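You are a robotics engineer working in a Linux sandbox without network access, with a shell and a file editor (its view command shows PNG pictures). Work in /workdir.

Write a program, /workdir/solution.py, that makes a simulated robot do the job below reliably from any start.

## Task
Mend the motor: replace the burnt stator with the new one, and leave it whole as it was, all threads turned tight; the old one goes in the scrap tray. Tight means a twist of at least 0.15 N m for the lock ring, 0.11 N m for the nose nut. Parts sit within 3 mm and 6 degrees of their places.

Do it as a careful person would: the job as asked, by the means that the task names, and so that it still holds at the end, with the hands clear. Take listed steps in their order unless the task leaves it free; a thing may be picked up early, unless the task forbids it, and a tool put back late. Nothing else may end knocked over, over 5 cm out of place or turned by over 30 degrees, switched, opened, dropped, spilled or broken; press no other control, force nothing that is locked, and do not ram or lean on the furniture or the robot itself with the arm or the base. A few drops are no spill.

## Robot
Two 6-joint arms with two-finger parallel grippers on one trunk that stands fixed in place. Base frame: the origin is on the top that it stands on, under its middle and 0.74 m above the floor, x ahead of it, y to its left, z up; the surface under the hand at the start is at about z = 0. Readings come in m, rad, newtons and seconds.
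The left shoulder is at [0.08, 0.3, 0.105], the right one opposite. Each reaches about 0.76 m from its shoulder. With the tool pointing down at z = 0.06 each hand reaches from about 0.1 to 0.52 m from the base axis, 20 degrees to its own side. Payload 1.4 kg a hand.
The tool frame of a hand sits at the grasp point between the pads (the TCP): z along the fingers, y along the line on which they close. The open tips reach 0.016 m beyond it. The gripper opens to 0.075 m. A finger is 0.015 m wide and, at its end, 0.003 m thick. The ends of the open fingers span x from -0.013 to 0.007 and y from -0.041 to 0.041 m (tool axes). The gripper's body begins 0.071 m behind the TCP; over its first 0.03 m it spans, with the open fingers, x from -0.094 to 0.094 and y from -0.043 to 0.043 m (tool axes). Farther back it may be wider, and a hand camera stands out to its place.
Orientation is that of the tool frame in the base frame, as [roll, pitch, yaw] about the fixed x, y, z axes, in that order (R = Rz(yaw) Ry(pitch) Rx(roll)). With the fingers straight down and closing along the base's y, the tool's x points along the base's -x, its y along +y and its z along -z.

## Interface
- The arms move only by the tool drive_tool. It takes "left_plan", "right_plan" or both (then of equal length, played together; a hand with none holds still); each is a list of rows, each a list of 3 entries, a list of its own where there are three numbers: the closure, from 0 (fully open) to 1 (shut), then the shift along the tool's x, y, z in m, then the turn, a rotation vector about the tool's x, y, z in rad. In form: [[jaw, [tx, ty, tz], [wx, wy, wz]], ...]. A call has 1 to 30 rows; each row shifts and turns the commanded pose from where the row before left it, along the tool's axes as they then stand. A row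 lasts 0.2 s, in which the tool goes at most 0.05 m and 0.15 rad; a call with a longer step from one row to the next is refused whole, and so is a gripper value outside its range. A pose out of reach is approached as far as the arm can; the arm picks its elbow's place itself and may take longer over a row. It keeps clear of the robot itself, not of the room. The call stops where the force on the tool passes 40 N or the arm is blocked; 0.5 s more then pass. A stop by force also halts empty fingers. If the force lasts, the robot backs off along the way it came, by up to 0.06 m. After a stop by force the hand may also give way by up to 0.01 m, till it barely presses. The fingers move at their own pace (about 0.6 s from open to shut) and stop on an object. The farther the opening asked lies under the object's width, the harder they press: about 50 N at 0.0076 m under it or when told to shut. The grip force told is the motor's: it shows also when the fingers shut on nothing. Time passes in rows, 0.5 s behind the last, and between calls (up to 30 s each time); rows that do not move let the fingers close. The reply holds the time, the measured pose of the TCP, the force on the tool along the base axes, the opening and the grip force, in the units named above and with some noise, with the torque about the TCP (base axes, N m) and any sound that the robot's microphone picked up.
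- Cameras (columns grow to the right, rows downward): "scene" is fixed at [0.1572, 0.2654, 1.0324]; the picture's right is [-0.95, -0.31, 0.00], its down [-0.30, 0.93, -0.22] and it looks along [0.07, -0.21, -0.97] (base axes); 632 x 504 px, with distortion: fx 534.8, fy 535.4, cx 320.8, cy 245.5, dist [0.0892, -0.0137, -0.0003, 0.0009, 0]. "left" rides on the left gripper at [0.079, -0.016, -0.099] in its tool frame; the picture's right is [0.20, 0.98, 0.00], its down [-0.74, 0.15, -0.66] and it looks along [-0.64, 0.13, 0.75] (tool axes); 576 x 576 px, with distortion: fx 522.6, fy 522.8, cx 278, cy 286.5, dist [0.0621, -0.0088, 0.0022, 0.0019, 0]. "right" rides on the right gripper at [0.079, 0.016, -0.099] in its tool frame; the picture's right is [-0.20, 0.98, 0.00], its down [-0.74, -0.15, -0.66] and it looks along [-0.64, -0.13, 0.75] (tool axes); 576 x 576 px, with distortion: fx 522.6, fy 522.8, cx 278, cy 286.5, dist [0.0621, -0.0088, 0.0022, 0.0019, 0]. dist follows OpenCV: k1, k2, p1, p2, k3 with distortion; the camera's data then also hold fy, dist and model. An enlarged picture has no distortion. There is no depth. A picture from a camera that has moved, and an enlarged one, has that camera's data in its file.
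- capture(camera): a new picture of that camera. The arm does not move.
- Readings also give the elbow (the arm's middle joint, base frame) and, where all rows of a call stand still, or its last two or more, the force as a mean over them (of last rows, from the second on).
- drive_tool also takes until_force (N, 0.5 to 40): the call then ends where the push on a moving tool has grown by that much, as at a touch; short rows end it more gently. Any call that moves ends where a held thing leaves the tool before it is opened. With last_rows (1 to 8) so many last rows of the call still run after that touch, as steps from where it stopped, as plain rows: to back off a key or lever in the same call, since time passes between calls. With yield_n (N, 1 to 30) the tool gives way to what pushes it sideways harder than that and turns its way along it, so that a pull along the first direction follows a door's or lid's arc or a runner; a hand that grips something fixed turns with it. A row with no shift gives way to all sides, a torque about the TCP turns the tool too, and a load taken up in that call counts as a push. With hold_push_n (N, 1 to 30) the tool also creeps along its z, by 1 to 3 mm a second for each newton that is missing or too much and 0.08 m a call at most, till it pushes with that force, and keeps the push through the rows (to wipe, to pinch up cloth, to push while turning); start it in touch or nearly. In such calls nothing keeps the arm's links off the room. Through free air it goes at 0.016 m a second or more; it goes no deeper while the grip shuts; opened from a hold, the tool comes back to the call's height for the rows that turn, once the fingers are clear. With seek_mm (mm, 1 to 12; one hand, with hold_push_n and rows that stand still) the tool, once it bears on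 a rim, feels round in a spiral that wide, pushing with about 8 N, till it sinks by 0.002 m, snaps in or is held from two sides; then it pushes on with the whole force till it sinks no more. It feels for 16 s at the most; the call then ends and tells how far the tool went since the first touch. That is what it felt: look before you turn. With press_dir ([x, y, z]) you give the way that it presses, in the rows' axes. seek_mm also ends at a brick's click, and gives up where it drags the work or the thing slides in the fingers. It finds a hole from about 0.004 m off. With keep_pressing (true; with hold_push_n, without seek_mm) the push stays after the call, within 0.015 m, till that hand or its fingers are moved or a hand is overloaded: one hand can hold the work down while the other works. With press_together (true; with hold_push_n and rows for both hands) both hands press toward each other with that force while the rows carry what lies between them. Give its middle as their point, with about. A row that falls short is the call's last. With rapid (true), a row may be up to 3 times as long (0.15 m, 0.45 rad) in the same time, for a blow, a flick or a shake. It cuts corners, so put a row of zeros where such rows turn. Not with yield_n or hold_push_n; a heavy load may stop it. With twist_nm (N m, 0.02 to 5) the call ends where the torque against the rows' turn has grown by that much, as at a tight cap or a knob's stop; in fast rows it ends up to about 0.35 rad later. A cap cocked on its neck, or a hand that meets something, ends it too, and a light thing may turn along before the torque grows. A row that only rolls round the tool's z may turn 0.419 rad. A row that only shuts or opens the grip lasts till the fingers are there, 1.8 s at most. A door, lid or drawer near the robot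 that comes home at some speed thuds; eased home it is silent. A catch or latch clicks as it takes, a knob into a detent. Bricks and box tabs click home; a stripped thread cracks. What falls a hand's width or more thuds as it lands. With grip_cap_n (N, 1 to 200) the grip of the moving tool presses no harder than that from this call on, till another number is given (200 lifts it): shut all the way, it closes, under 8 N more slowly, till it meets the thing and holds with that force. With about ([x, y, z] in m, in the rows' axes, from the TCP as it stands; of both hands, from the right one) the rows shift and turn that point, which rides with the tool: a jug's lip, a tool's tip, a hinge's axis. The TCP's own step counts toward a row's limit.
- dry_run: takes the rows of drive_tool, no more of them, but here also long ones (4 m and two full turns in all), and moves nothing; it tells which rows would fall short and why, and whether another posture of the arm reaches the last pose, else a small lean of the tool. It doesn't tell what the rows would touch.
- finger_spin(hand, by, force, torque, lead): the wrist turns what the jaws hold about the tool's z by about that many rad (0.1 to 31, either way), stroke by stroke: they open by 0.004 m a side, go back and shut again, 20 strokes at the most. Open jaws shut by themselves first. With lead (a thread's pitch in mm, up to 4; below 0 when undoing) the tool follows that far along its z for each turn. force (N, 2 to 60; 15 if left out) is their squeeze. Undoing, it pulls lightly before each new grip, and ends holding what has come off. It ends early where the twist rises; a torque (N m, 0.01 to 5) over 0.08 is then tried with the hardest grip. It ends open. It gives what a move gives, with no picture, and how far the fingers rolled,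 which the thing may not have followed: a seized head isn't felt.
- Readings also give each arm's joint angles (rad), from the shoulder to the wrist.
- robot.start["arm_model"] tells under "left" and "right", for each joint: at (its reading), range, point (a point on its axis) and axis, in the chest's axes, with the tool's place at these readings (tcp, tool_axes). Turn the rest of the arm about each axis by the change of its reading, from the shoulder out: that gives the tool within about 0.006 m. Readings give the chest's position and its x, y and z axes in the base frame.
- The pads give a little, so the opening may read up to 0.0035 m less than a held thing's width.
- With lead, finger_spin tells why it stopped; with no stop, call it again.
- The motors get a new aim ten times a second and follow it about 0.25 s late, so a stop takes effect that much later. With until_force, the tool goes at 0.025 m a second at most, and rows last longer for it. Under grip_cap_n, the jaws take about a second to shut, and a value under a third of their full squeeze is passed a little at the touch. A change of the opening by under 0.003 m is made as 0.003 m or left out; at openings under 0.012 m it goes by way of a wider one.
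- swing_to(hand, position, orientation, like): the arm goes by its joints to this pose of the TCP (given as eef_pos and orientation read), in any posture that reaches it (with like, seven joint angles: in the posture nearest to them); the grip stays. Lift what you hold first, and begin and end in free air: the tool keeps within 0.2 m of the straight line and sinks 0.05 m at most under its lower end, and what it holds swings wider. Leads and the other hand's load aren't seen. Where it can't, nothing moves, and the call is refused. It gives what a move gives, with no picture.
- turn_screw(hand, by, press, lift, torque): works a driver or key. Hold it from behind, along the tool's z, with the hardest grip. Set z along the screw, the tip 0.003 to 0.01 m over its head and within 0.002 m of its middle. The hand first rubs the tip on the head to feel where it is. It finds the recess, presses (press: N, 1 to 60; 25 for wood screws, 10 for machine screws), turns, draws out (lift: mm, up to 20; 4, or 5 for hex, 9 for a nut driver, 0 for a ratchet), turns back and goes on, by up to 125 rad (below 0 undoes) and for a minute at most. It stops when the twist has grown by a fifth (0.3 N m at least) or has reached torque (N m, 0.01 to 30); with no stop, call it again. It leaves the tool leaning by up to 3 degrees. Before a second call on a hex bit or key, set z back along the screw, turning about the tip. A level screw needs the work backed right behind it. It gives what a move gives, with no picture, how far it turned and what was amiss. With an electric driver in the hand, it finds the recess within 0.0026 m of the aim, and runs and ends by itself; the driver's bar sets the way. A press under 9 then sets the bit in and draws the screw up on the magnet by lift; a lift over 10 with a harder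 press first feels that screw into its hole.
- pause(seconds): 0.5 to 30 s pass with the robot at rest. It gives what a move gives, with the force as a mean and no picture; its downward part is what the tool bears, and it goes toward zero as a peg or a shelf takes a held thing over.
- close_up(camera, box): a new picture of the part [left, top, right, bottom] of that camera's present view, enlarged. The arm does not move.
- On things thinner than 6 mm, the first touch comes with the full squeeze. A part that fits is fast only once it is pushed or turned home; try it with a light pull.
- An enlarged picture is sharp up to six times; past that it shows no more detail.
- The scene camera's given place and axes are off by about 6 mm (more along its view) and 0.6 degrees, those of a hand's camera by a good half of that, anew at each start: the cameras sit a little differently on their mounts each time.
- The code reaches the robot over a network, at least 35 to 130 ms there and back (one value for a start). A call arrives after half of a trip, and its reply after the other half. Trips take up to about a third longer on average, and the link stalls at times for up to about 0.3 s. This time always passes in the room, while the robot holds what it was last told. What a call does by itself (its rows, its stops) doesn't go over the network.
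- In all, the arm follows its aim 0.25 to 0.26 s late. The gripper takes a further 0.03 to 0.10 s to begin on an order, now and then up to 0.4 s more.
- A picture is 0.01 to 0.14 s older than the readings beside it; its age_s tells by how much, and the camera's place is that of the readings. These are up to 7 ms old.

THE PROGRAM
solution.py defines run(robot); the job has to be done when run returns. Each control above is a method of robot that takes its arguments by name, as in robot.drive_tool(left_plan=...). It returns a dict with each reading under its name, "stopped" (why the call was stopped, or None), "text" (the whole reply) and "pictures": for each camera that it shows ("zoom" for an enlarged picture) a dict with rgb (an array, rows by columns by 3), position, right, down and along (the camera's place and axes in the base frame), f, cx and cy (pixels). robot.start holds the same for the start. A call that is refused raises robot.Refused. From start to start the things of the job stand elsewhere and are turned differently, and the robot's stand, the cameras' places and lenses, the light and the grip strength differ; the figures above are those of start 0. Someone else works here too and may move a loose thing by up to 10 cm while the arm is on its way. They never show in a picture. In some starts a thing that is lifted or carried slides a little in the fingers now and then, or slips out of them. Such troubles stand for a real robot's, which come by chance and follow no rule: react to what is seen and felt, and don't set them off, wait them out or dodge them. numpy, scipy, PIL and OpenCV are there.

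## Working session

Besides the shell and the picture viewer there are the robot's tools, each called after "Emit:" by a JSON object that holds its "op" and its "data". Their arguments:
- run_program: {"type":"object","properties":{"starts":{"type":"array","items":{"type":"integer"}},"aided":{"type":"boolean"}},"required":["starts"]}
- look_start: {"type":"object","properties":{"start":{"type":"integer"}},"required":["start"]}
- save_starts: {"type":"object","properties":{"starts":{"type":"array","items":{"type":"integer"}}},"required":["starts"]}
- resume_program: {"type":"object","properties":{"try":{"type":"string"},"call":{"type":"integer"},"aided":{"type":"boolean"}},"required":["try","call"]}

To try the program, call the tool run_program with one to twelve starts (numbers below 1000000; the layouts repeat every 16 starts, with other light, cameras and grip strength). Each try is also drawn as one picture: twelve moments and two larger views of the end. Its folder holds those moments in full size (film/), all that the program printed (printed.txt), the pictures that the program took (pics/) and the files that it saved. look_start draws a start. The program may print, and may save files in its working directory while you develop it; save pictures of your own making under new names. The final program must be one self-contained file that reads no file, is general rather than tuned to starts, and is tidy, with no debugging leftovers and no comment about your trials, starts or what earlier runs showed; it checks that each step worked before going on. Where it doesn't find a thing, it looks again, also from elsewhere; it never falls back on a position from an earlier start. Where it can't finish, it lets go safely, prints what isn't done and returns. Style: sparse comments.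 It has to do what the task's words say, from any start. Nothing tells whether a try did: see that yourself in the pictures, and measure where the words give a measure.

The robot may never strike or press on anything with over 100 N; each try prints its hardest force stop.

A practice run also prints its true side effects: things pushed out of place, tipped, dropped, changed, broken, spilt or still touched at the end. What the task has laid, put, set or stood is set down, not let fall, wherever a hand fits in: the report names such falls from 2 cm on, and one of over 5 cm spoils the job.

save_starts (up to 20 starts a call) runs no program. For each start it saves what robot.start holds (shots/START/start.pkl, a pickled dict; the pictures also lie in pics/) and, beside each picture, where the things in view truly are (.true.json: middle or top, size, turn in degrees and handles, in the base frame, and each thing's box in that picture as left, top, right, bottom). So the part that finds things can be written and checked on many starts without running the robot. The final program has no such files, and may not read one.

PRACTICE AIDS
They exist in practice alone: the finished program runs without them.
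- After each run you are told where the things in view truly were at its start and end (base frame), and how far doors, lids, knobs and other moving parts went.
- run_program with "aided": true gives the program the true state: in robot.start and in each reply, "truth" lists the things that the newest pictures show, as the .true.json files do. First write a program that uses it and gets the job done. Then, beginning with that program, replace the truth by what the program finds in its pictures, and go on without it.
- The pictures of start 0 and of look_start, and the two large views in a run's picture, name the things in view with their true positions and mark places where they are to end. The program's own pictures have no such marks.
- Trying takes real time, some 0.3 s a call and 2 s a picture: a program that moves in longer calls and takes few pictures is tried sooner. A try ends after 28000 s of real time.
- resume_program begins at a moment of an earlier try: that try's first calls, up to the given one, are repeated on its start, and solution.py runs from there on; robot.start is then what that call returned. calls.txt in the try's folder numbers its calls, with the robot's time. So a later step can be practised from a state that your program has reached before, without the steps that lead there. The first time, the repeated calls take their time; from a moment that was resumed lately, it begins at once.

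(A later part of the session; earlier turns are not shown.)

View /workdir/tmp/m.png

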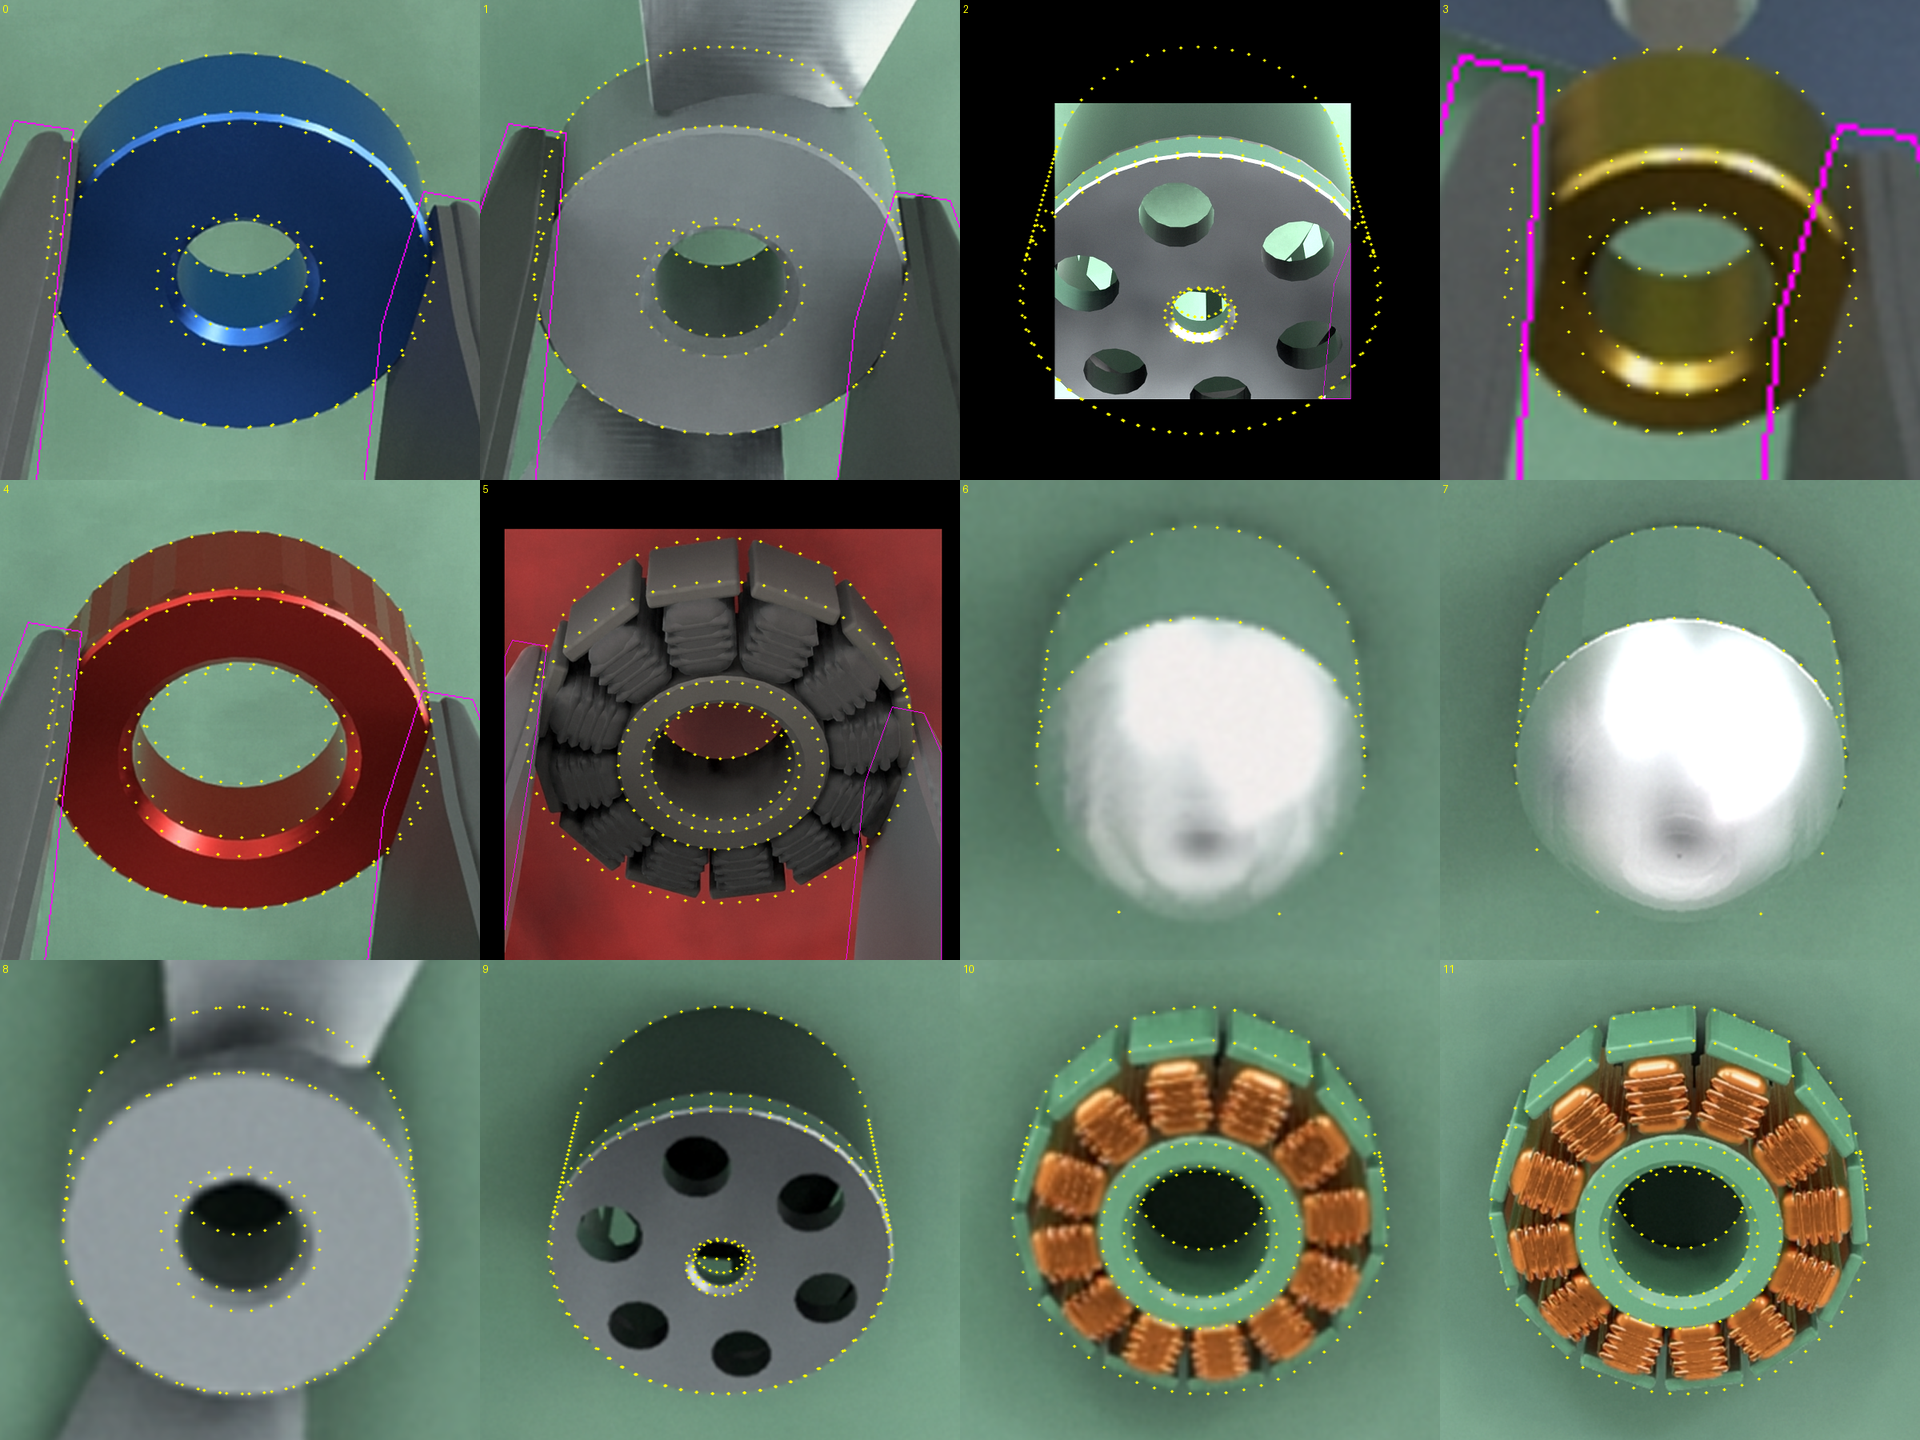

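```bash
cd /workdir && ls && wc -l src/* && cat src/10_base.py src/20_plate.py
```

```text
build.sh
c1.py
c2.py
c3.py
c4.py
c5.py
c6.py
f1.py
f2.py
geo.py
kin0.py
lib.py
mk.py
mont.py
p1.py
p2.py
pics
runs
shots
solution.py
src
start0
tmp
v1.py
vw.py
  208 src/10_base.py
  139 src/20_plate.py
  178 src/25_parts.py
  190 src/30_hand.py
   75 src/dev_tail.py
   57 src/exp1.py
   29 src/exp2.py
   28 src/exp3.py
   52 src/exp4.py
   36 src/exp5.py
   24 src/exp6.py
   89 src/expb.py
 1105 total
"""Mend the motor: strip the shaft, swap the stator, rebuild the stack and tighten both threads."""
import cv2
import numpy as np
from scipy import ndimage
from scipy.optimize import least_squares
from scipy.spatial.transform import Rotation

MM = 1e-3
DEG = np.pi / 180
UP = np.array([0.0, 0.0, 1.0])


class Trouble(Exception):
    """A step did not work and cannot be mended."""


# ---------------------------------------------------------------- geometry

def norm(v, axis=None):
    return np.linalg.norm(v, axis=axis)


def turn(w):
    return cv2.Rodrigues(np.array(w, float))[0]


def rotvec(R):
    return Rotation.from_matrix(R).as_rotvec()


def wrap(angle, period=2 * np.pi):
    return (angle + period / 2) % period - period / 2


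def frame(p=(0, 0, 0), R=np.eye(3)):
    T = np.eye(4)
    T[:3, :3], T[:3, 3] = R, p
    return T


def inverse(T):
    return frame(-T[:3, :3].T @ T[:3, 3], T[:3, :3].T)


def apply(T, points):
    return np.asarray(points) @ T[:3, :3].T + T[:3, 3]


def nudged(T, d):
    """T shifted by d[:3] and turned about its own origin by d[3:], both along the outer axes."""
    return frame(T[:3, 3] + d[:3], turn(d[3:]) @ T[:3, :3])


def shifted(T, d):
    return frame(T[:3, 3] + d, T[:3, :3])


def gap(A, B):
    """The nudge that takes B to A."""
    return np.r_[A[:3, 3] - B[:3, 3], rotvec(A[:3, :3] @ B[:3, :3].T)]


def flat(xy, yaw=0.0, z=0.0):
    return frame([xy[0], xy[1], z], turn(UP * yaw))


def hand_down(xy, z, yaw, lean=0.0):
    """Tool pose with the fingers down; the camera looks out along yaw, and lean tips the fingers that way."""
    return frame([xy[0], xy[1], z], turn(UP * yaw) @ turn([0, -lean, 0]) @ np.diag([-1.0, 1.0, -1.0]))


def hand_yaw(T):
    return np.arctan2(T[1, 1], T[0, 1]) - np.pi / 2


def heading(yaw):
    return np.array([np.cos(yaw), np.sin(yaw)])


def bearing(v):
    return np.arctan2(v[1], v[0])


def jacobian(f, x, step=1e-5):
    y = f(x)
    return np.array([(f(x + step * e) - y) / step for e in np.eye(len(x))]).T


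class Chain:
    """Kinematics of the left arm."""
    JOINTS = [0, 1, 3, 4, 5, 6]

    def __init__(self, start):
        model = start['arm_model']['left']
        chest = np.array(start['chest position'])
        self.at, self.range, points, axes = (np.array(model[k])[self.JOINTS] for k in ('at', 'range', 'point', 'axis'))
        self.points = points + chest
        self.axes = axes / norm(axes, 1)[:, None]
        self.tool = frame(model['tcp'] + chest, turn(rotvec(np.array(model['tool_axes']).T)))
        self.base = self.points[0, :2]

    def forward(self, q):
        """Tool pose, and a point on and the direction of each joint's axis."""
        R, t, points, axes = np.eye(3), np.zeros(3), [], []
        for point, axis, angle in zip(self.points, self.axes, q - self.at):
            points.append(R @ point + t)
            axes.append(R @ axis)
            R = R @ turn(axis * angle)
            t = points[-1] - R @ point
        return frame(t, R) @ self.tool, np.array(points), np.array(axes)

    def solve(self, T):
        q = self.at.copy()
        az = bearing(T[:2, 3] - self.base)
        q[0] = az * self.axes[0, 2]
        q[5] = wrap(hand_yaw(T) - az) * self.axes[5, 2]
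        for _ in range(30):
            now, points, axes = self.forward(q)
            error = gap(T, now)
            if abs(error).max() < 1e-4:
                return q
            J = np.vstack([np.cross(axes, now[:3, 3] - points).T, axes.T])
            step = np.linalg.solve(J.T @ J + 1e-5 * np.eye(6), J.T @ error)
            q += step * min(1, 0.4 / abs(step).max())
        return None

    def margin(self, T):
        """How far the tightest joint is from its end at this pose; below zero it is out of reach."""
        q = self.solve(T)
        return -1.0 if q is None else min((q - self.range[:, 0]).min(), (self.range[:, 1] - q).min())


# ---------------------------------------------------------------- pictures

class View:
    """A picture with its camera, its colours balanced on the green mat."""
    MAT = np.array([102, 136, 116], np.float32)

    def __init__(self, picture, gain=None):
        rgb = picture['rgb'].astype(np.float32)
        mat = rgb[::4, ::4][is_mat(rgb[::4, ::4])]
        if len(mat) > (50 if gain is None else 2500):
            gain = self.MAT / np.percentile(mat, 60, axis=0).astype(np.float32)
        self.gain = np.ones(3, np.float32) if gain is None else gain
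        self.rgb = rgb * self.gain
        self.size = np.array(self.rgb.shape[1::-1])
        self.f = np.array([picture['f'], picture.get('fy', picture['f'])])
        self.c = np.array([picture['cx'], picture['cy']])
        self.k = np.array(picture.get('dist', np.zeros(5)), float)
        axes = np.array([picture['right'], picture['down'], picture['along']], float).T
        self.given = frame(picture['position'], turn(rotvec(axes)))
        self.pose = self.given

    def project(self, points, pose=None):
        pose = self.pose if pose is None else pose
        local = (points - pose[:3, 3]) @ pose[:3, :3]
        depth = np.maximum(local[..., 2], 1e-3)
        x, y = local[..., 0] / depth, local[..., 1] / depth
        r, k = np.minimum(x * x + y * y, 2.0), self.k
        g = 1 + r * (k[0] + r * (k[1] + r * k[4]))
        return np.stack([x * g + 2 * k[2] * x * y + k[3] * (r + 2 * x * x),
                         y * g + 2 * k[3] * x * y + k[2] * (r + 2 * y * y)], -1) * self.f + self.c

    def rays(self, pixels):
        K = np.array([[self.f[0], 0, self.c[0]], [0, self.f[1], self.c[1]], [0, 0, 1]])
        pixels = np.array(pixels, float)
        xy = cv2.undistortPoints(pixels.reshape(-1, 1, 2), K, self.k).reshape(pixels.shape)
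        return np.concatenate([xy, np.ones_like(xy[..., :1])], -1) @ self.pose[:3, :3].T

    def on_level(self, pixels, z):
        rays, eye = self.rays(pixels), self.pose[:3, 3]
        return eye + rays * ((z - eye[2]) / np.minimum(rays[..., 2:], -1e-3))

    def inside(self, pixels, border=0):
        return ((pixels >= border) & (pixels <= self.size - 1 - border)).all(-1)

    def sample(self, pixels, image=None):
        """Interpolated values at the pixels, NaN outside the picture."""
        image = self.rgb if image is None else image
        at = [pixels[..., 1], pixels[..., 0]]
        if image.ndim == 2:
            return ndimage.map_coordinates(image.astype(np.float32), at, order=1, cval=np.nan)
        return np.stack([ndimage.map_coordinates(image[..., i], at, order=1, cval=np.nan) for i in range(3)], -1)


def tints(rgb):
    """Red against green, green against blue, and brightness."""
    r, g, b = (rgb[..., i] + 4 for i in range(3))
    return (r - g) / (r + g), (g - b) / (g + b), (r + g + b) / 3


def is_mat(rgb):
    rg, gb, _ = tints(rgb)
    return (rg < -0.07) & (gb > 0.025)


def is_navy(rgb):
    rg, gb, _ = tints(rgb)
    return (gb < -0.055) & (gb > -0.2) & (rg < -0.04)


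def normals_in_picture(view, points, tangents, outward, pose=None):
    at = view.project(points, pose)
    along = view.project(points + tangents * 1e-4, pose) - at
    across = along[:, ::-1] * [1, -1] / np.maximum(norm(along, 1), 1e-9)[:, None]
    side = ((view.project(points + outward * 1e-4, pose) - at) * across).sum(1)
    return at, across * np.where(side < 0, -1, 1)[:, None]


# ---------------------------------------------------------------- the motor's plate

PLATE = np.array([75, 50, 7]) * MM
BEVEL = 1.5 * MM
SCREWS = np.array([[x, y, 8.1] for x in (-64, 64) for y in (-39, 39)]) * MM


def plate_outline(eye):
    """Points of the plate's silhouette as seen from eye, with their tangents and outward directions."""
    rows = []
    for axis, count in ((0, 33), (1, 49)):
        tangent = np.eye(3)[1 - axis]
        for out in np.eye(3)[axis] * [[1], [-1]]:
            half = PLATE[axis] - BEVEL
            edge = out * half + UP * (BEVEL if eye @ out > half else PLATE[2] - BEVEL)
            normal = np.cross(tangent, edge - eye)
            normal *= np.sign(normal @ out) / norm(normal)
            for s in np.linspace(-1, 1, count) * (PLATE[1 - axis] - 6 * MM):
                rows.append((edge + normal * BEVEL + tangent * s, tangent, normal))
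    return np.array(rows).transpose(1, 0, 2)


def plate_edges(view, camera, reach):
    """Navy-to-mat crossings within reach pixels of the expected outline: model points, pixels, normals."""
    eye = camera[:3, 3]
    points, tangents, outward = plate_outline(eye)
    sight = points + (eye - points) * np.linspace(0, 0.12 / eye[2], 13)[:, None, None]
    free = norm(sight[..., :2], 2).min(0) > 22 * MM
    points, tangents, outward = points[free], tangents[free], outward[free]
    at, across = normals_in_picture(view, points, tangents, outward, camera)
    steps = np.arange(-reach - 5, reach + 5.01, 0.5)
    rgb = view.sample(at[:, None] + across[:, None] * steps[:, None])
    navy, mat, level = is_navy(rgb), is_mat(rgb), rgb[..., 1] - rgb[..., 2]
    hits = []
    for i in range(len(points)):
        rising = np.flatnonzero((level[i, 9:-11] < 0) & (level[i, 10:-10] >= 0)) + 9
        rising = [j for j in rising if navy[i, j - 9:j - 4].mean() > 0.7 and mat[i, j + 6:j + 11].mean() > 0.7]
        if rising:
            j = min(rising, key=lambda j: abs(steps[j]))
            low, high = level[i, j - 8:j - 4].mean(), level[i, j + 5:j + 9].mean()
            s = steps[j + 5] - 0.25 - 0.5 * np.sum((level[i, j - 4:j + 5] - low) / (high - low))
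            if np.isfinite(s):
                hits.append(np.r_[points[i], at[i] + across[i] * s, across[i]])
    return np.array(hits).reshape(-1, 7)


def plate_screws(view, camera, reach):
    """Bright screw heads on navy near their expected places: model points and pixels."""
    hits = []
    for screw, at in zip(SCREWS, view.project(SCREWS, camera)):
        radius = 4 * MM * view.f[0] / norm(screw - camera[:3, 3])
        half = int(radius + reach + 4)
        if not view.inside(at, half + 1):
            continue
        x, y = at.astype(int) - half
        patch = view.rgb[y:y + 2 * half, x:x + 2 * half]
        red = patch[..., 0] - np.percentile(patch[..., 0], 30)
        labels, count = ndimage.label(ndimage.binary_fill_holes(red > 0.4 * red.max()))
        for blob in (labels == i + 1 for i in range(count)):
            around = ndimage.binary_dilation(blob, iterations=4) & ~ndimage.binary_dilation(blob, iterations=2)
            whole = blob[1:-1, 1:-1].sum() == blob.sum()
            if whole and 0.4 < blob.sum() / (np.pi * radius ** 2) < 1.3 and is_navy(patch[around]).mean() > 0.95:
                weight = np.clip(red / (0.6 * red[blob].mean()), 0, 1) * ndimage.binary_dilation(blob)
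                weight[ndimage.binary_erosion(blob)] = 1
                hits.append(np.r_[screw, np.array(ndimage.center_of_mass(weight))[::-1] + [x, y]])
                break
    return np.array(hits).reshape(-1, 5)


def match_plate(view, motor, spread, swing, step):
    """The best plate pose within spread and swing of the given one, by colour, and its score."""
    grid = np.mgrid[-0.085:0.086:0.005, -0.06:0.061:0.005].reshape(2, -1).T
    beyond = (abs(grid) - PLATE[:2]).max(1)
    inner, outer = (beyond < -MM) & (beyond > -11 * MM), beyond > MM
    points = np.c_[grid, np.full(len(grid), 4 * MM)]
    vote = is_navy(view.rgb).astype(np.float32) - is_mat(view.rgb)
    offsets = np.arange(-spread, spread + 1e-6, step)
    shifts = np.array([(x, y, 0) for x in offsets for y in offsets])
    best = (-1.0, motor)
    for angle in np.arange(-swing, swing + 1e-6, step / 0.08):
        turned = nudged(motor, np.r_[0, 0, 0, UP * angle])
        votes = np.nan_to_num(view.sample(view.project(apply(turned, points) + shifts[:, None]), vote))
        scores = (votes[:, inner].mean(1) - votes[:, outer].mean(1)) / 2
        if scores.max() > best[0]:
            best = (scores.max(), shifted(turned, shifts[scores.argmax()]))
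    return best[1], best[0]


def fit_plate(view, camera, covariance, start, reaches):
    """Refine the camera's pose over the plate. Gives the nudge and its covariance, or None."""
    whiten = np.linalg.inv(np.linalg.cholesky(covariance))
    d = start
    for reach in reaches:
        edges, screws = (find(view, nudged(camera, d), reach) for find in (plate_edges, plate_screws))
        if len(edges) < 12:
            return None

        def misses(d):
            pose = nudged(camera, d)
            return np.r_[((view.project(edges[:, :3], pose) - edges[:, 3:5]) * edges[:, 5:]).sum(1),
                         2 * (view.project(screws[:, :3], pose) - screws[:, 3:]).ravel()]

        for scale in (reach / 2, reach / 4, reach / 8, reach / 8):
            miss, J = misses(d), jacobian(misses, d)
            weight = 1 / (1 + (miss / scale) ** 2) / 0.6 ** 2
            information = (J.T * weight) @ J + whiten.T @ whiten
            d = d - np.linalg.solve(information, (J.T * weight) @ miss + whiten.T @ whiten @ d)
    if np.mean(abs(misses(d)) < 0.7) < 0.75:
        return None
    return d, np.linalg.inv(information)


# ---------------------------------------------------------------- the fingers in the hand's camera

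def tip_marks(width):
    return np.array([[5 * MM, -width / 2 - 1.8 * MM, 15.5 * MM], [5 * MM, width / 2 + 1.55 * MM, 15.5 * MM]])


def find_tip(view, near):
    """Middle of the last 150 square pixels of a finger against bare mat, or None."""
    x, y = near.astype(int) - [35, 40]
    patch = view.rgb[y:y + 80, x:x + 70]
    green = patch[..., 1] - patch[..., 0]
    mat, finger = np.median(green[:8]), np.percentile(green[-10:], 10)
    if mat - finger < 10:
        return None
    cover = np.clip((mat - green) / (mat - finger), 0, 1)
    labels, count = ndimage.label(cover > 0.5)
    shape = labels == np.bincount(labels[-1], minlength=count + 1)[1:].argmax() + 1
    rest = ~ndimage.binary_dilation(shape, iterations=3)
    if shape[0].any() or not 600 < shape.sum() < 2600 or is_mat(patch[rest]).mean() < 0.98:
        return None
    cover *= ndimage.binary_dilation(shape, iterations=2)
    cover[ndimage.binary_erosion(shape, iterations=2)] = 1
    rows = cover.sum(1)
    share = np.clip((150 - np.cumsum(rows) + rows) / np.maximum(rows, 1e-6), 0, 1)
    return np.array(ndimage.center_of_mass(cover * share[:, None]))[::-1] + [x, y]
```

```bash
cd /workdir && cat src/30_hand.py src/25_parts.py
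```

```text
# ---------------------------------------------------------------- the left hand

OPEN = 75 * MM
TIP = 16 * MM


def tool_pose(reply):
    return frame(reply['left_eef_pos'], Rotation.from_euler('xyz', reply['left_orientation']).as_matrix())


class Hand:
    """Drives the left hand in true coordinates.

    A Kalman filter learns from the pictures how the true pose differs from the readings: joint offsets, sag,
    the camera's seat, and a local rest that fades as the hand travels. It holds the motor's place too.
    """
    OFFSET, SAG, SEAT, MOTOR = slice(0, 6), slice(6, 9), slice(9, 15), slice(15, 18)
    LOCAL, SHIFT = slice(18, 24), slice(24, 27)
    SPREAD = np.r_[[0.035] * 5, 0.05, [0.03] * 3, [3 * MM] * 3, [0.006] * 3, 0.008, 0.008, 0.03,
                   [0.8 * MM] * 3, [0.002] * 3, [6 * MM] * 3]
    PLAY = 0.002

    def __init__(self, robot):
        self.robot = robot
        self.chain = Chain(robot.start)
        self.state = np.zeros(len(self.SPREAD))
        # Joint offsets mostly turn the tool: in the middle of the workspace their shift is trimmed away.
        middle, points, axes = self.chain.forward(self.chain.solve(hand_down((0.3, 0.2), 0.08, -0.4)))
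        mix = np.eye(len(self.SPREAD))
        mix[self.SHIFT, self.OFFSET] = -np.cross(axes, middle[:3, 3] - points).T
        self.cov = mix @ np.diag(self.SPREAD ** 2) @ mix.T
        self.gain = None
        self.read = self.aim = tool_pose(robot.start)
        self.swivel = robot.start['left_joint angles'][0]
        self.mount = inverse(self.read) @ View(robot.start['pictures']['left']).given
        self.jaw = 0.0
        self.take(robot.start)

    def take(self, reply):
        self.reply, before, self.read = reply, self.read, tool_pose(reply)
        self.q = np.array(reply['left_joint angles'])[Chain.JOINTS]
        self.swivel = np.clip(self.swivel, self.q[0] - self.PLAY, self.q[0] + self.PLAY)
        self.width = reply['left_grip_width']
        self.force = np.array(reply['left_contact_force'])
        moved = gap(self.read, before)
        keep = np.ones(len(self.state))
        keep[self.LOCAL] = np.exp(-(norm(moved[:3]) + 0.1 * norm(moved[3:])) / 0.15)
        self.state *= keep
        self.cov = self.cov * np.outer(keep, keep) + np.diag((1 - keep ** 2) * self.SPREAD ** 2)
        return reply

    def corrected(self, read, q, state, play=0.0):
        ideal, points, _ = self.chain.forward(q)
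        dq = state[self.OFFSET].copy()
        dq[0] += play
        dq[1:4] += state[self.SAG] * (norm(points[4, :2] - points[1:4, :2], 1) - [0.3, 0.25, 0.04])
        bent = self.chain.forward(q + dq)[0] @ inverse(ideal) @ read
        return nudged(shifted(bent, state[self.SHIFT]), state[self.LOCAL])

    @property
    def pose(self):
        return self.corrected(self.read, self.q, self.state, self.swivel - self.q[0])

    @property
    def motor(self):
        x, y, yaw = self.state[self.MOTOR]
        return flat((x, y), yaw)

    def seat(self, state=None):
        """The camera's pose in the tool frame."""
        return nudged(self.mount, (self.state if state is None else state)[self.SEAT])

    def as_read(self, T):
        """The reading at which the tool truly stands at T."""
        read = T
        for _ in range(2):
            q = self.chain.solve(read)
            if q is None:
                break
            read = read @ inverse(self.corrected(read, q, self.state)) @ T
        return read

    def margin(self, T):
        return self.chain.margin(self.as_read(T))

    # -- seeing

    def camera(self, view, state):
        read = view.given @ inverse(self.mount)
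        return self.corrected(read, self.q, state, self.swivel - self.q[0]) @ self.seat(state)

    def look(self, box=None):
        if box is None:
            view = View(self.robot.capture(camera='left')['pictures']['left'], self.gain)
        else:
            view = View(self.robot.close_up(camera='left', box=box)['pictures']['zoom'], self.gain)
        self.gain = view.gain
        view.pose = self.camera(view, self.state)
        return view

    def learn_seat(self, view):
        marks = tip_marks(self.width)
        tips = [find_tip(view, at) for at in view.project(marks, self.mount)]
        if any(tip is None for tip in tips):
            return False

        def misses(state):
            return (view.project(marks, self.seat(state)) - tips).ravel()

        state = self.state
        for _ in range(3):
            H = jacobian(misses, state)
            gain = self.cov @ H.T @ np.linalg.inv(H @ self.cov @ H.T + 0.4 ** 2 * np.eye(4))
            state = self.state - gain @ (misses(state) + H @ (self.state - state))
        if abs(misses(state)).max() > 1.5 or norm(state[self.SEAT][:3]) > 14 * MM:
            return False
        self.state, self.cov = state, self.cov - gain @ H @ self.cov
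        return True

    def learn_plate(self, view, rough=False):
        """Update the filter from the plate in this picture."""
        def over_plate(state):
            x, y, yaw = state[self.MOTOR]
            return inverse(flat((x, y), yaw)) @ self.camera(view, state)

        camera = over_plate(self.state)
        H = jacobian(lambda state: gap(over_plate(state), camera), self.state)
        prior = H @ self.cov @ H.T + np.diag([0.15 * MM] * 3 + [0.0005] * 3) ** 2
        view.pose = self.camera(view, self.state)
        if rough:
            motor, _ = match_plate(view, self.motor, 0.06, 0.2, 5 * MM)
            fit = fit_plate(view, camera, prior, gap(inverse(motor) @ view.pose, camera), (24, 12, 6, 4))
        else:
            fit = fit_plate(view, camera, prior, np.zeros(6), (12, 6, 4))
        if fit is None:
            return False
        gain = self.cov @ H.T @ np.linalg.inv(prior)
        seen, state = nudged(camera, fit[0]), self.state + gain @ fit[0]
        self.state = state + gain @ (gap(seen, over_plate(state)) - (fit[0] - H @ gain @ fit[0]))
        self.cov = self.cov - gain @ (prior - fit[1]) @ gain.T
        view.pose = self.camera(view, self.state)
        return True

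    # -- moving

    def drive(self, aims, step=0.03, swing=0.12, rest=0, **options):
        """Take the commanded pose through the aims, given as readings. Tells why it stopped, if it did."""
        rows, poses = [], [self.aim]
        for aim in aims:
            start = poses[-1]
            d = gap(aim, start)
            count = int(np.ceil(max(norm(d[:3]) / step, norm(d[3:]) / swing, 1e-3)))
            poses += [nudged(start, d * (i + 1) / count) for i in range(count)]
        poses += poses[-1:] * rest
        for a, b in zip(poses, poses[1:]):
            local = inverse(a) @ b
            rows.append([self.jaw, local[:3, 3].round(7).tolist(), rotvec(local[:3, :3]).round(7).tolist()])
        for first in range(0, len(rows), 30):
            reply = self.take(self.robot.drive_tool(left_plan=rows[first:first + 30], **options))
            self.aim = poses[min(first + 30, len(rows))]
            short = any('out of reach' in key for key in reply)
            if reply['stopped'] or short:
                self.aim = self.read
                return reply['stopped'] or 'out of reach'
        return None

    def move(self, *targets, **options):
        """Go through free air along true poses."""
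        stop = self.drive([self.as_read(T) for T in targets], **options)
        lag = gap(self.aim, self.read)
        self.aim = nudged(self.read, np.clip(lag, -self.LAG, self.LAG))
        return stop

    LAG = np.array([2 * MM] * 3 + [0.012] * 3)

    def settle(self, target, within=0.5 * MM, tries=6):
        """Creep up on a true pose against the joints' friction."""
        for _ in range(tries):
            error = gap(target, self.pose)
            if norm(error[:2]) < within and abs(error[2]) < 1.5 * within and norm(error[3:5]) < 0.5 * DEG:
                return True
            if self.drive([nudged(self.aim, error * [0.9, 0.9, 0.9, 0.7, 0.7, 0.7])]):
                break
        return False

    def set_gap(self, width, **options):
        self.jaw = float(np.clip(1 - width / OPEN, 0, 1))
        self.drive([self.aim], **options)



# ---------------------------------------------------------------- the loose parts

class Kind:
    """A part that is round about its z axis. Its section is given in mm, from the foot of the bore outward."""

    def __init__(self, name, seat, section, circles, colour):
        self.name, self.seat, self.colour = name, seat * MM, colour
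        self.section = np.array(section, float) * MM
        self.circles = np.array(circles, float) * MM
        self.radius, self.height = self.section.max(0)
        self.solid = np.zeros((400, 400), np.uint8)
        cv2.fillPoly(self.solid, [np.round(self.section * 1e4).astype(np.int32) + 1], 1)
        self.solid = cv2.erode(self.solid, np.ones((3, 3), np.uint8))

    def contour(self, eye):
        """Points and tangents of the edges that show from eye, all in the part's frame."""
        points, tangents = [], []
        for r, z in self.circles:
            angles = np.linspace(0, 2 * np.pi, int(np.clip(r / MM * 4, 24, 60)), endpoint=False)
            out = np.c_[heading(angles).T, 0 * angles]
            points.append(out * r + UP * z)
            tangents.append(np.cross(UP, out))
        for a, b in zip(self.section, self.section[1:]):
            (dr, dz), count = b - a, int(norm(b - a) / (1.5 * MM))
            cosine = (dz * a[0] + dr * (eye[2] - a[1])) / (dz * norm(eye[:2]) + 1e-12)
            if dz > 0 and count and abs(cosine) < 1:
                r, z = (a + (b - a) * ((np.arange(count) + 0.5) / count)[:, None]).T
                for side in (-1, 1):
                    out = np.r_[heading(bearing(eye) + side * np.arccos(cosine)), 0]
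                    points.append(out * r[:, None] + UP * z[:, None])
                    tangents.append(np.tile((out * dr + UP * dz) / norm(b - a), (count, 1)))
        points, tangents = np.vstack(points), np.vstack(tangents)
        sight = (eye - points) / norm(eye - points, 1)[:, None]
        way = points + sight * np.geomspace(0.5 * MM, 0.06, 40)[:, None, None]
        r, z = (np.clip(v * 1e4 + 1.5, 0, 399).astype(int) for v in (norm(way[..., :2], 2), way[..., 2]))
        shows = ~self.solid[z, r].any(0)
        return points[shows], tangents[shows]


def collar(name, seat, bore, radius, height, colour, edge=0.5):
    """A plain ring with a bevelled bore."""
    r, R, h, e = bore, radius, height, edge
    section = [(r, 1), (r + 1, 0), (R - e, 0), (R, e), (R, h - e), (R - e, h), (r + 1, h), (r, h - 1)]
    return Kind(name, seat, section, section, colour)


def is_copper(rgb):
    rg, gb, level = tints(rgb)
    return (rg > 0.14) & (gb > 0.15) & (level > 45)


def is_brass(rgb):
    rg, gb, _ = tints(rgb)
    return (rg > -0.03) & (rg < 0.2) & (gb > 0.28)


def is_red(rgb):
    rg, gb, _ = tints(rgb)
    return (rg > 0.3) & (gb < 0.15)


def is_blue(rgb):
    return tints(rgb)[1] < -0.18


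def is_grey(rgb):
    rg, gb, level = tints(rgb)
    return (abs(rg) < 0.05) & (abs(gb) < 0.05) & (level > 95)


def is_dark(rgb):
    rg, gb, level = tints(rgb)
    return (rg < 0.12) & (gb > -0.08) & (level < 70)


DOME = [(11.5 * np.cos(a) ** 1.0, 14 + 11 * np.sin(a)) for a in np.linspace(0, np.pi / 2, 9)]
STATOR = [(7.5, 1), (8.5, 0), (11, 0), (21, 2), (21, 12), (11, 13), (11, 14), (8.5, 14), (7.5, 13)]
STATOR_RIMS = [(7.5, 1), (7.5, 13), (8.5, 14), (11, 14), (8.5, 0), (11, 0), (21, 2), (21, 12)]
NUT = Kind('nose nut', 78, [(0, 12), (4, 12), (4, 1), (5, 0), (11.5, 0)] + DOME, [(4, 1), (5, 0), (11.5, 0), (11.5, 14)], is_grey)
WASHER = collar('propeller washer', 70, 4.4, 12.5, 8, is_blue)
PROPELLER = collar('long propeller', 60, 4.4, 12, 10, is_grey, 0.01)
BELL = Kind('rotor bell', 23.5, [(4.4, 31.5), (23, 31.5), (23, 0), (27, 0), (27, 36), (26.5, 36.5), (5.4, 36.5), (4.4, 35.5)],
            [(4.4, 31.5), (23, 0), (27, 0), (27, 32), (27, 36), (26.5, 36.5), (5.4, 36.5), (4.4, 35.5)], is_dark)
SPACER = collar('brass spacer', 46, 4.4, 8, 9, is_brass, 0.3)
RING = collar('lock ring', 36, 7.4, 14, 9, is_red)
OLD = Kind('burnt stator', 22, STATOR, STATOR_RIMS, is_dark)
NEW = Kind('new stator', 22, STATOR, STATOR_RIMS, is_copper)

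FINGER = [np.array(piece) * MM for piece in (
    [(x, y, z) for x, z, out in ((6.5, 16.5, 3.5), (-4.5, 16.5, 3.5), (7, 0, 5), (-18, 0, 5)) for y in (-0.3, out)],
    [(x, y, z) for x, z, out in ((7, 0, 5), (-18, 0, 5), (8, -62, 30), (-75, -62, 30)) for y in (-0.3, out)])]


def hand_mask(view, seat, width):
    """The pixels of a hand camera's picture that the gripper covers."""
    mask = np.zeros(view.size[::-1], np.uint8)
    pieces = [(piece + [0, width / 2, 0]) * [1, side, 1] for piece in FINGER for side in (-1, 1)]
    pieces.append(np.array([(x, y, z) for x in (-0.07, 0.012) for y in (-0.05, 0.05) for z in (-0.062, -0.08)]))
    for piece in pieces:
        cv2.fillConvexPoly(mask, cv2.convexHull(view.project(piece, seat).astype(np.int32)), 1)
    return mask > 0


class Edges:
    """Colour edges of a view, for matching the parts' contours."""
    BINS, FAINT = 12, 0.035

    def __init__(self, view):
        self.view = view
        self.tone = cv2.GaussianBlur(np.log(view.rgb + 25), (0, 0), 0.7)
        gx, gy = (cv2.Sobel(self.tone, cv2.CV_32F, *order) / 8 for order in ((1, 0), (0, 1)))
        xx, yy, xy = (gx * gx).sum(2), (gy * gy).sum(2), (gx * gy).sum(2)
        strength = np.clip(np.sqrt(xx + yy) / self.FAINT - 0.3, 0, 1) * ~view.hidden
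        angle = np.arctan2(2 * xy, xx - yy) / 2
        self.maps = [(strength * (abs(wrap(angle - i * np.pi / self.BINS, np.pi)) < 0.27)).astype(np.float32)
                     for i in range(self.BINS)]

    def contour(self, kind, pose):
        points, tangents = kind.contour(apply(inverse(pose), self.view.pose[:3, 3]))
        world, tangents = apply(pose, points), tangents @ pose[:3, :3].T
        at, across = normals_in_picture(self.view, world, tangents, tangents)
        return points, at, across

    def search(self, kind, pose, shifts, step):
        """The best of the shifted poses, and its score."""
        view = self.view
        points, _, across = (v[::2] for v in self.contour(kind, pose))
        size = 2 * int(0.5 * step * view.f[0] / norm(pose[:3, 3] - view.pose[:3, 3])) + 1
        maps = np.array([cv2.blur(cv2.dilate(m, np.ones((size, size))), (3, 3)) for m in self.maps])
        pixels = view.project(apply(pose, points) + shifts[:, None])
        x, y = np.clip(np.round(pixels), 0, view.size - 1).astype(int).transpose(2, 0, 1)
        shows = view.inside(pixels) & ~view.hidden[y, x]
        bins = np.round(bearing(across.T) / np.pi * self.BINS).astype(int) % self.BINS
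        scores = (maps[bins, y, x] * shows).sum(1) / np.maximum(shows.sum(1), 0.7 * len(points))
        return shifted(pose, shifts[scores.argmax()]), scores.max()

    def refine(self, kind, pose, spread, axes=np.eye(3)):
        """Fit the contour to the edges. spread bounds shift and turn along the axes. Gives pose and match."""
        view, d = self.view, np.zeros(6)
        scale = view.f[0] / norm(pose[:3, 3] - view.pose[:3, 3]) * MM

        def placed(d):
            return nudged(pose, np.r_[axes @ (d * spread)[:3], axes @ (d * spread)[3:]])

        for reach in np.maximum(np.array([1.2, 0.8, 0.5, 0.3, 0.3]) * scale, 1.2):
            points, at, across = self.contour(kind, placed(d))
            steps = np.arange(-int(2 * reach) - 2, int(2 * reach) + 2.1) / 2
            line = at[:, None] + across[:, None] * steps[:, None]
            shows = view.sample(line[:, [0, len(steps) // 2, -1]], view.hidden).sum(1) == 0
            points, at, across, line = points[shows], at[shows], across[shows], line[shows]
            if len(points) < 20:
                return pose, 0.0
            tone = view.sample(line, self.tone)
            slope = norm(tone[:, 2:] - tone[:, :-2], 2)
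            left, peak, right = slope[:, :-2], slope[:, 1:-1], slope[:, 2:]
            worth = np.minimum(peak / self.FAINT, 3) * (peak >= left) * (peak > right)
            pick = np.arange(len(points)), (worth * np.exp(-(steps[2:-2] / reach) ** 2)).argmax(1)
            bend = np.minimum(left + right - 2 * peak, -1e-9)[pick]
            found = at + across * (steps[2:-2][pick[1]] + np.clip((left - right)[pick] / bend / 4, -0.5, 0.5))[:, None]
            sure = np.clip(worth[pick] - 0.3, 0, 1)

            def misses(d):
                return ((view.project(apply(placed(d), points)) - found) * across).sum(1)

            for _ in range(2):
                miss, J = misses(d), jacobian(misses, d, 1e-3)
                weight = sure / (1 + (miss / (0.4 * reach)) ** 2) / (0.4 * scale) ** 2
                d = d - np.linalg.solve((J.T * weight) @ J + np.eye(6), (J.T * weight) @ miss + d)
        close = abs(misses(d)) < max(0.8, 0.2 * scale)
        return placed(d), (sure * close).sum() / max(len(points), 0.6 * len(shows))


def lattice(u, v, reach, step):
    """Shifts in the plane of u and v."""
    grid = np.mgrid[-reach:reach + step / 2:step, -reach:reach + step / 2:step].reshape(2, -1).T
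    return grid[norm(grid, 1) <= reach * 1.1] @ np.array([u, v], float)
```

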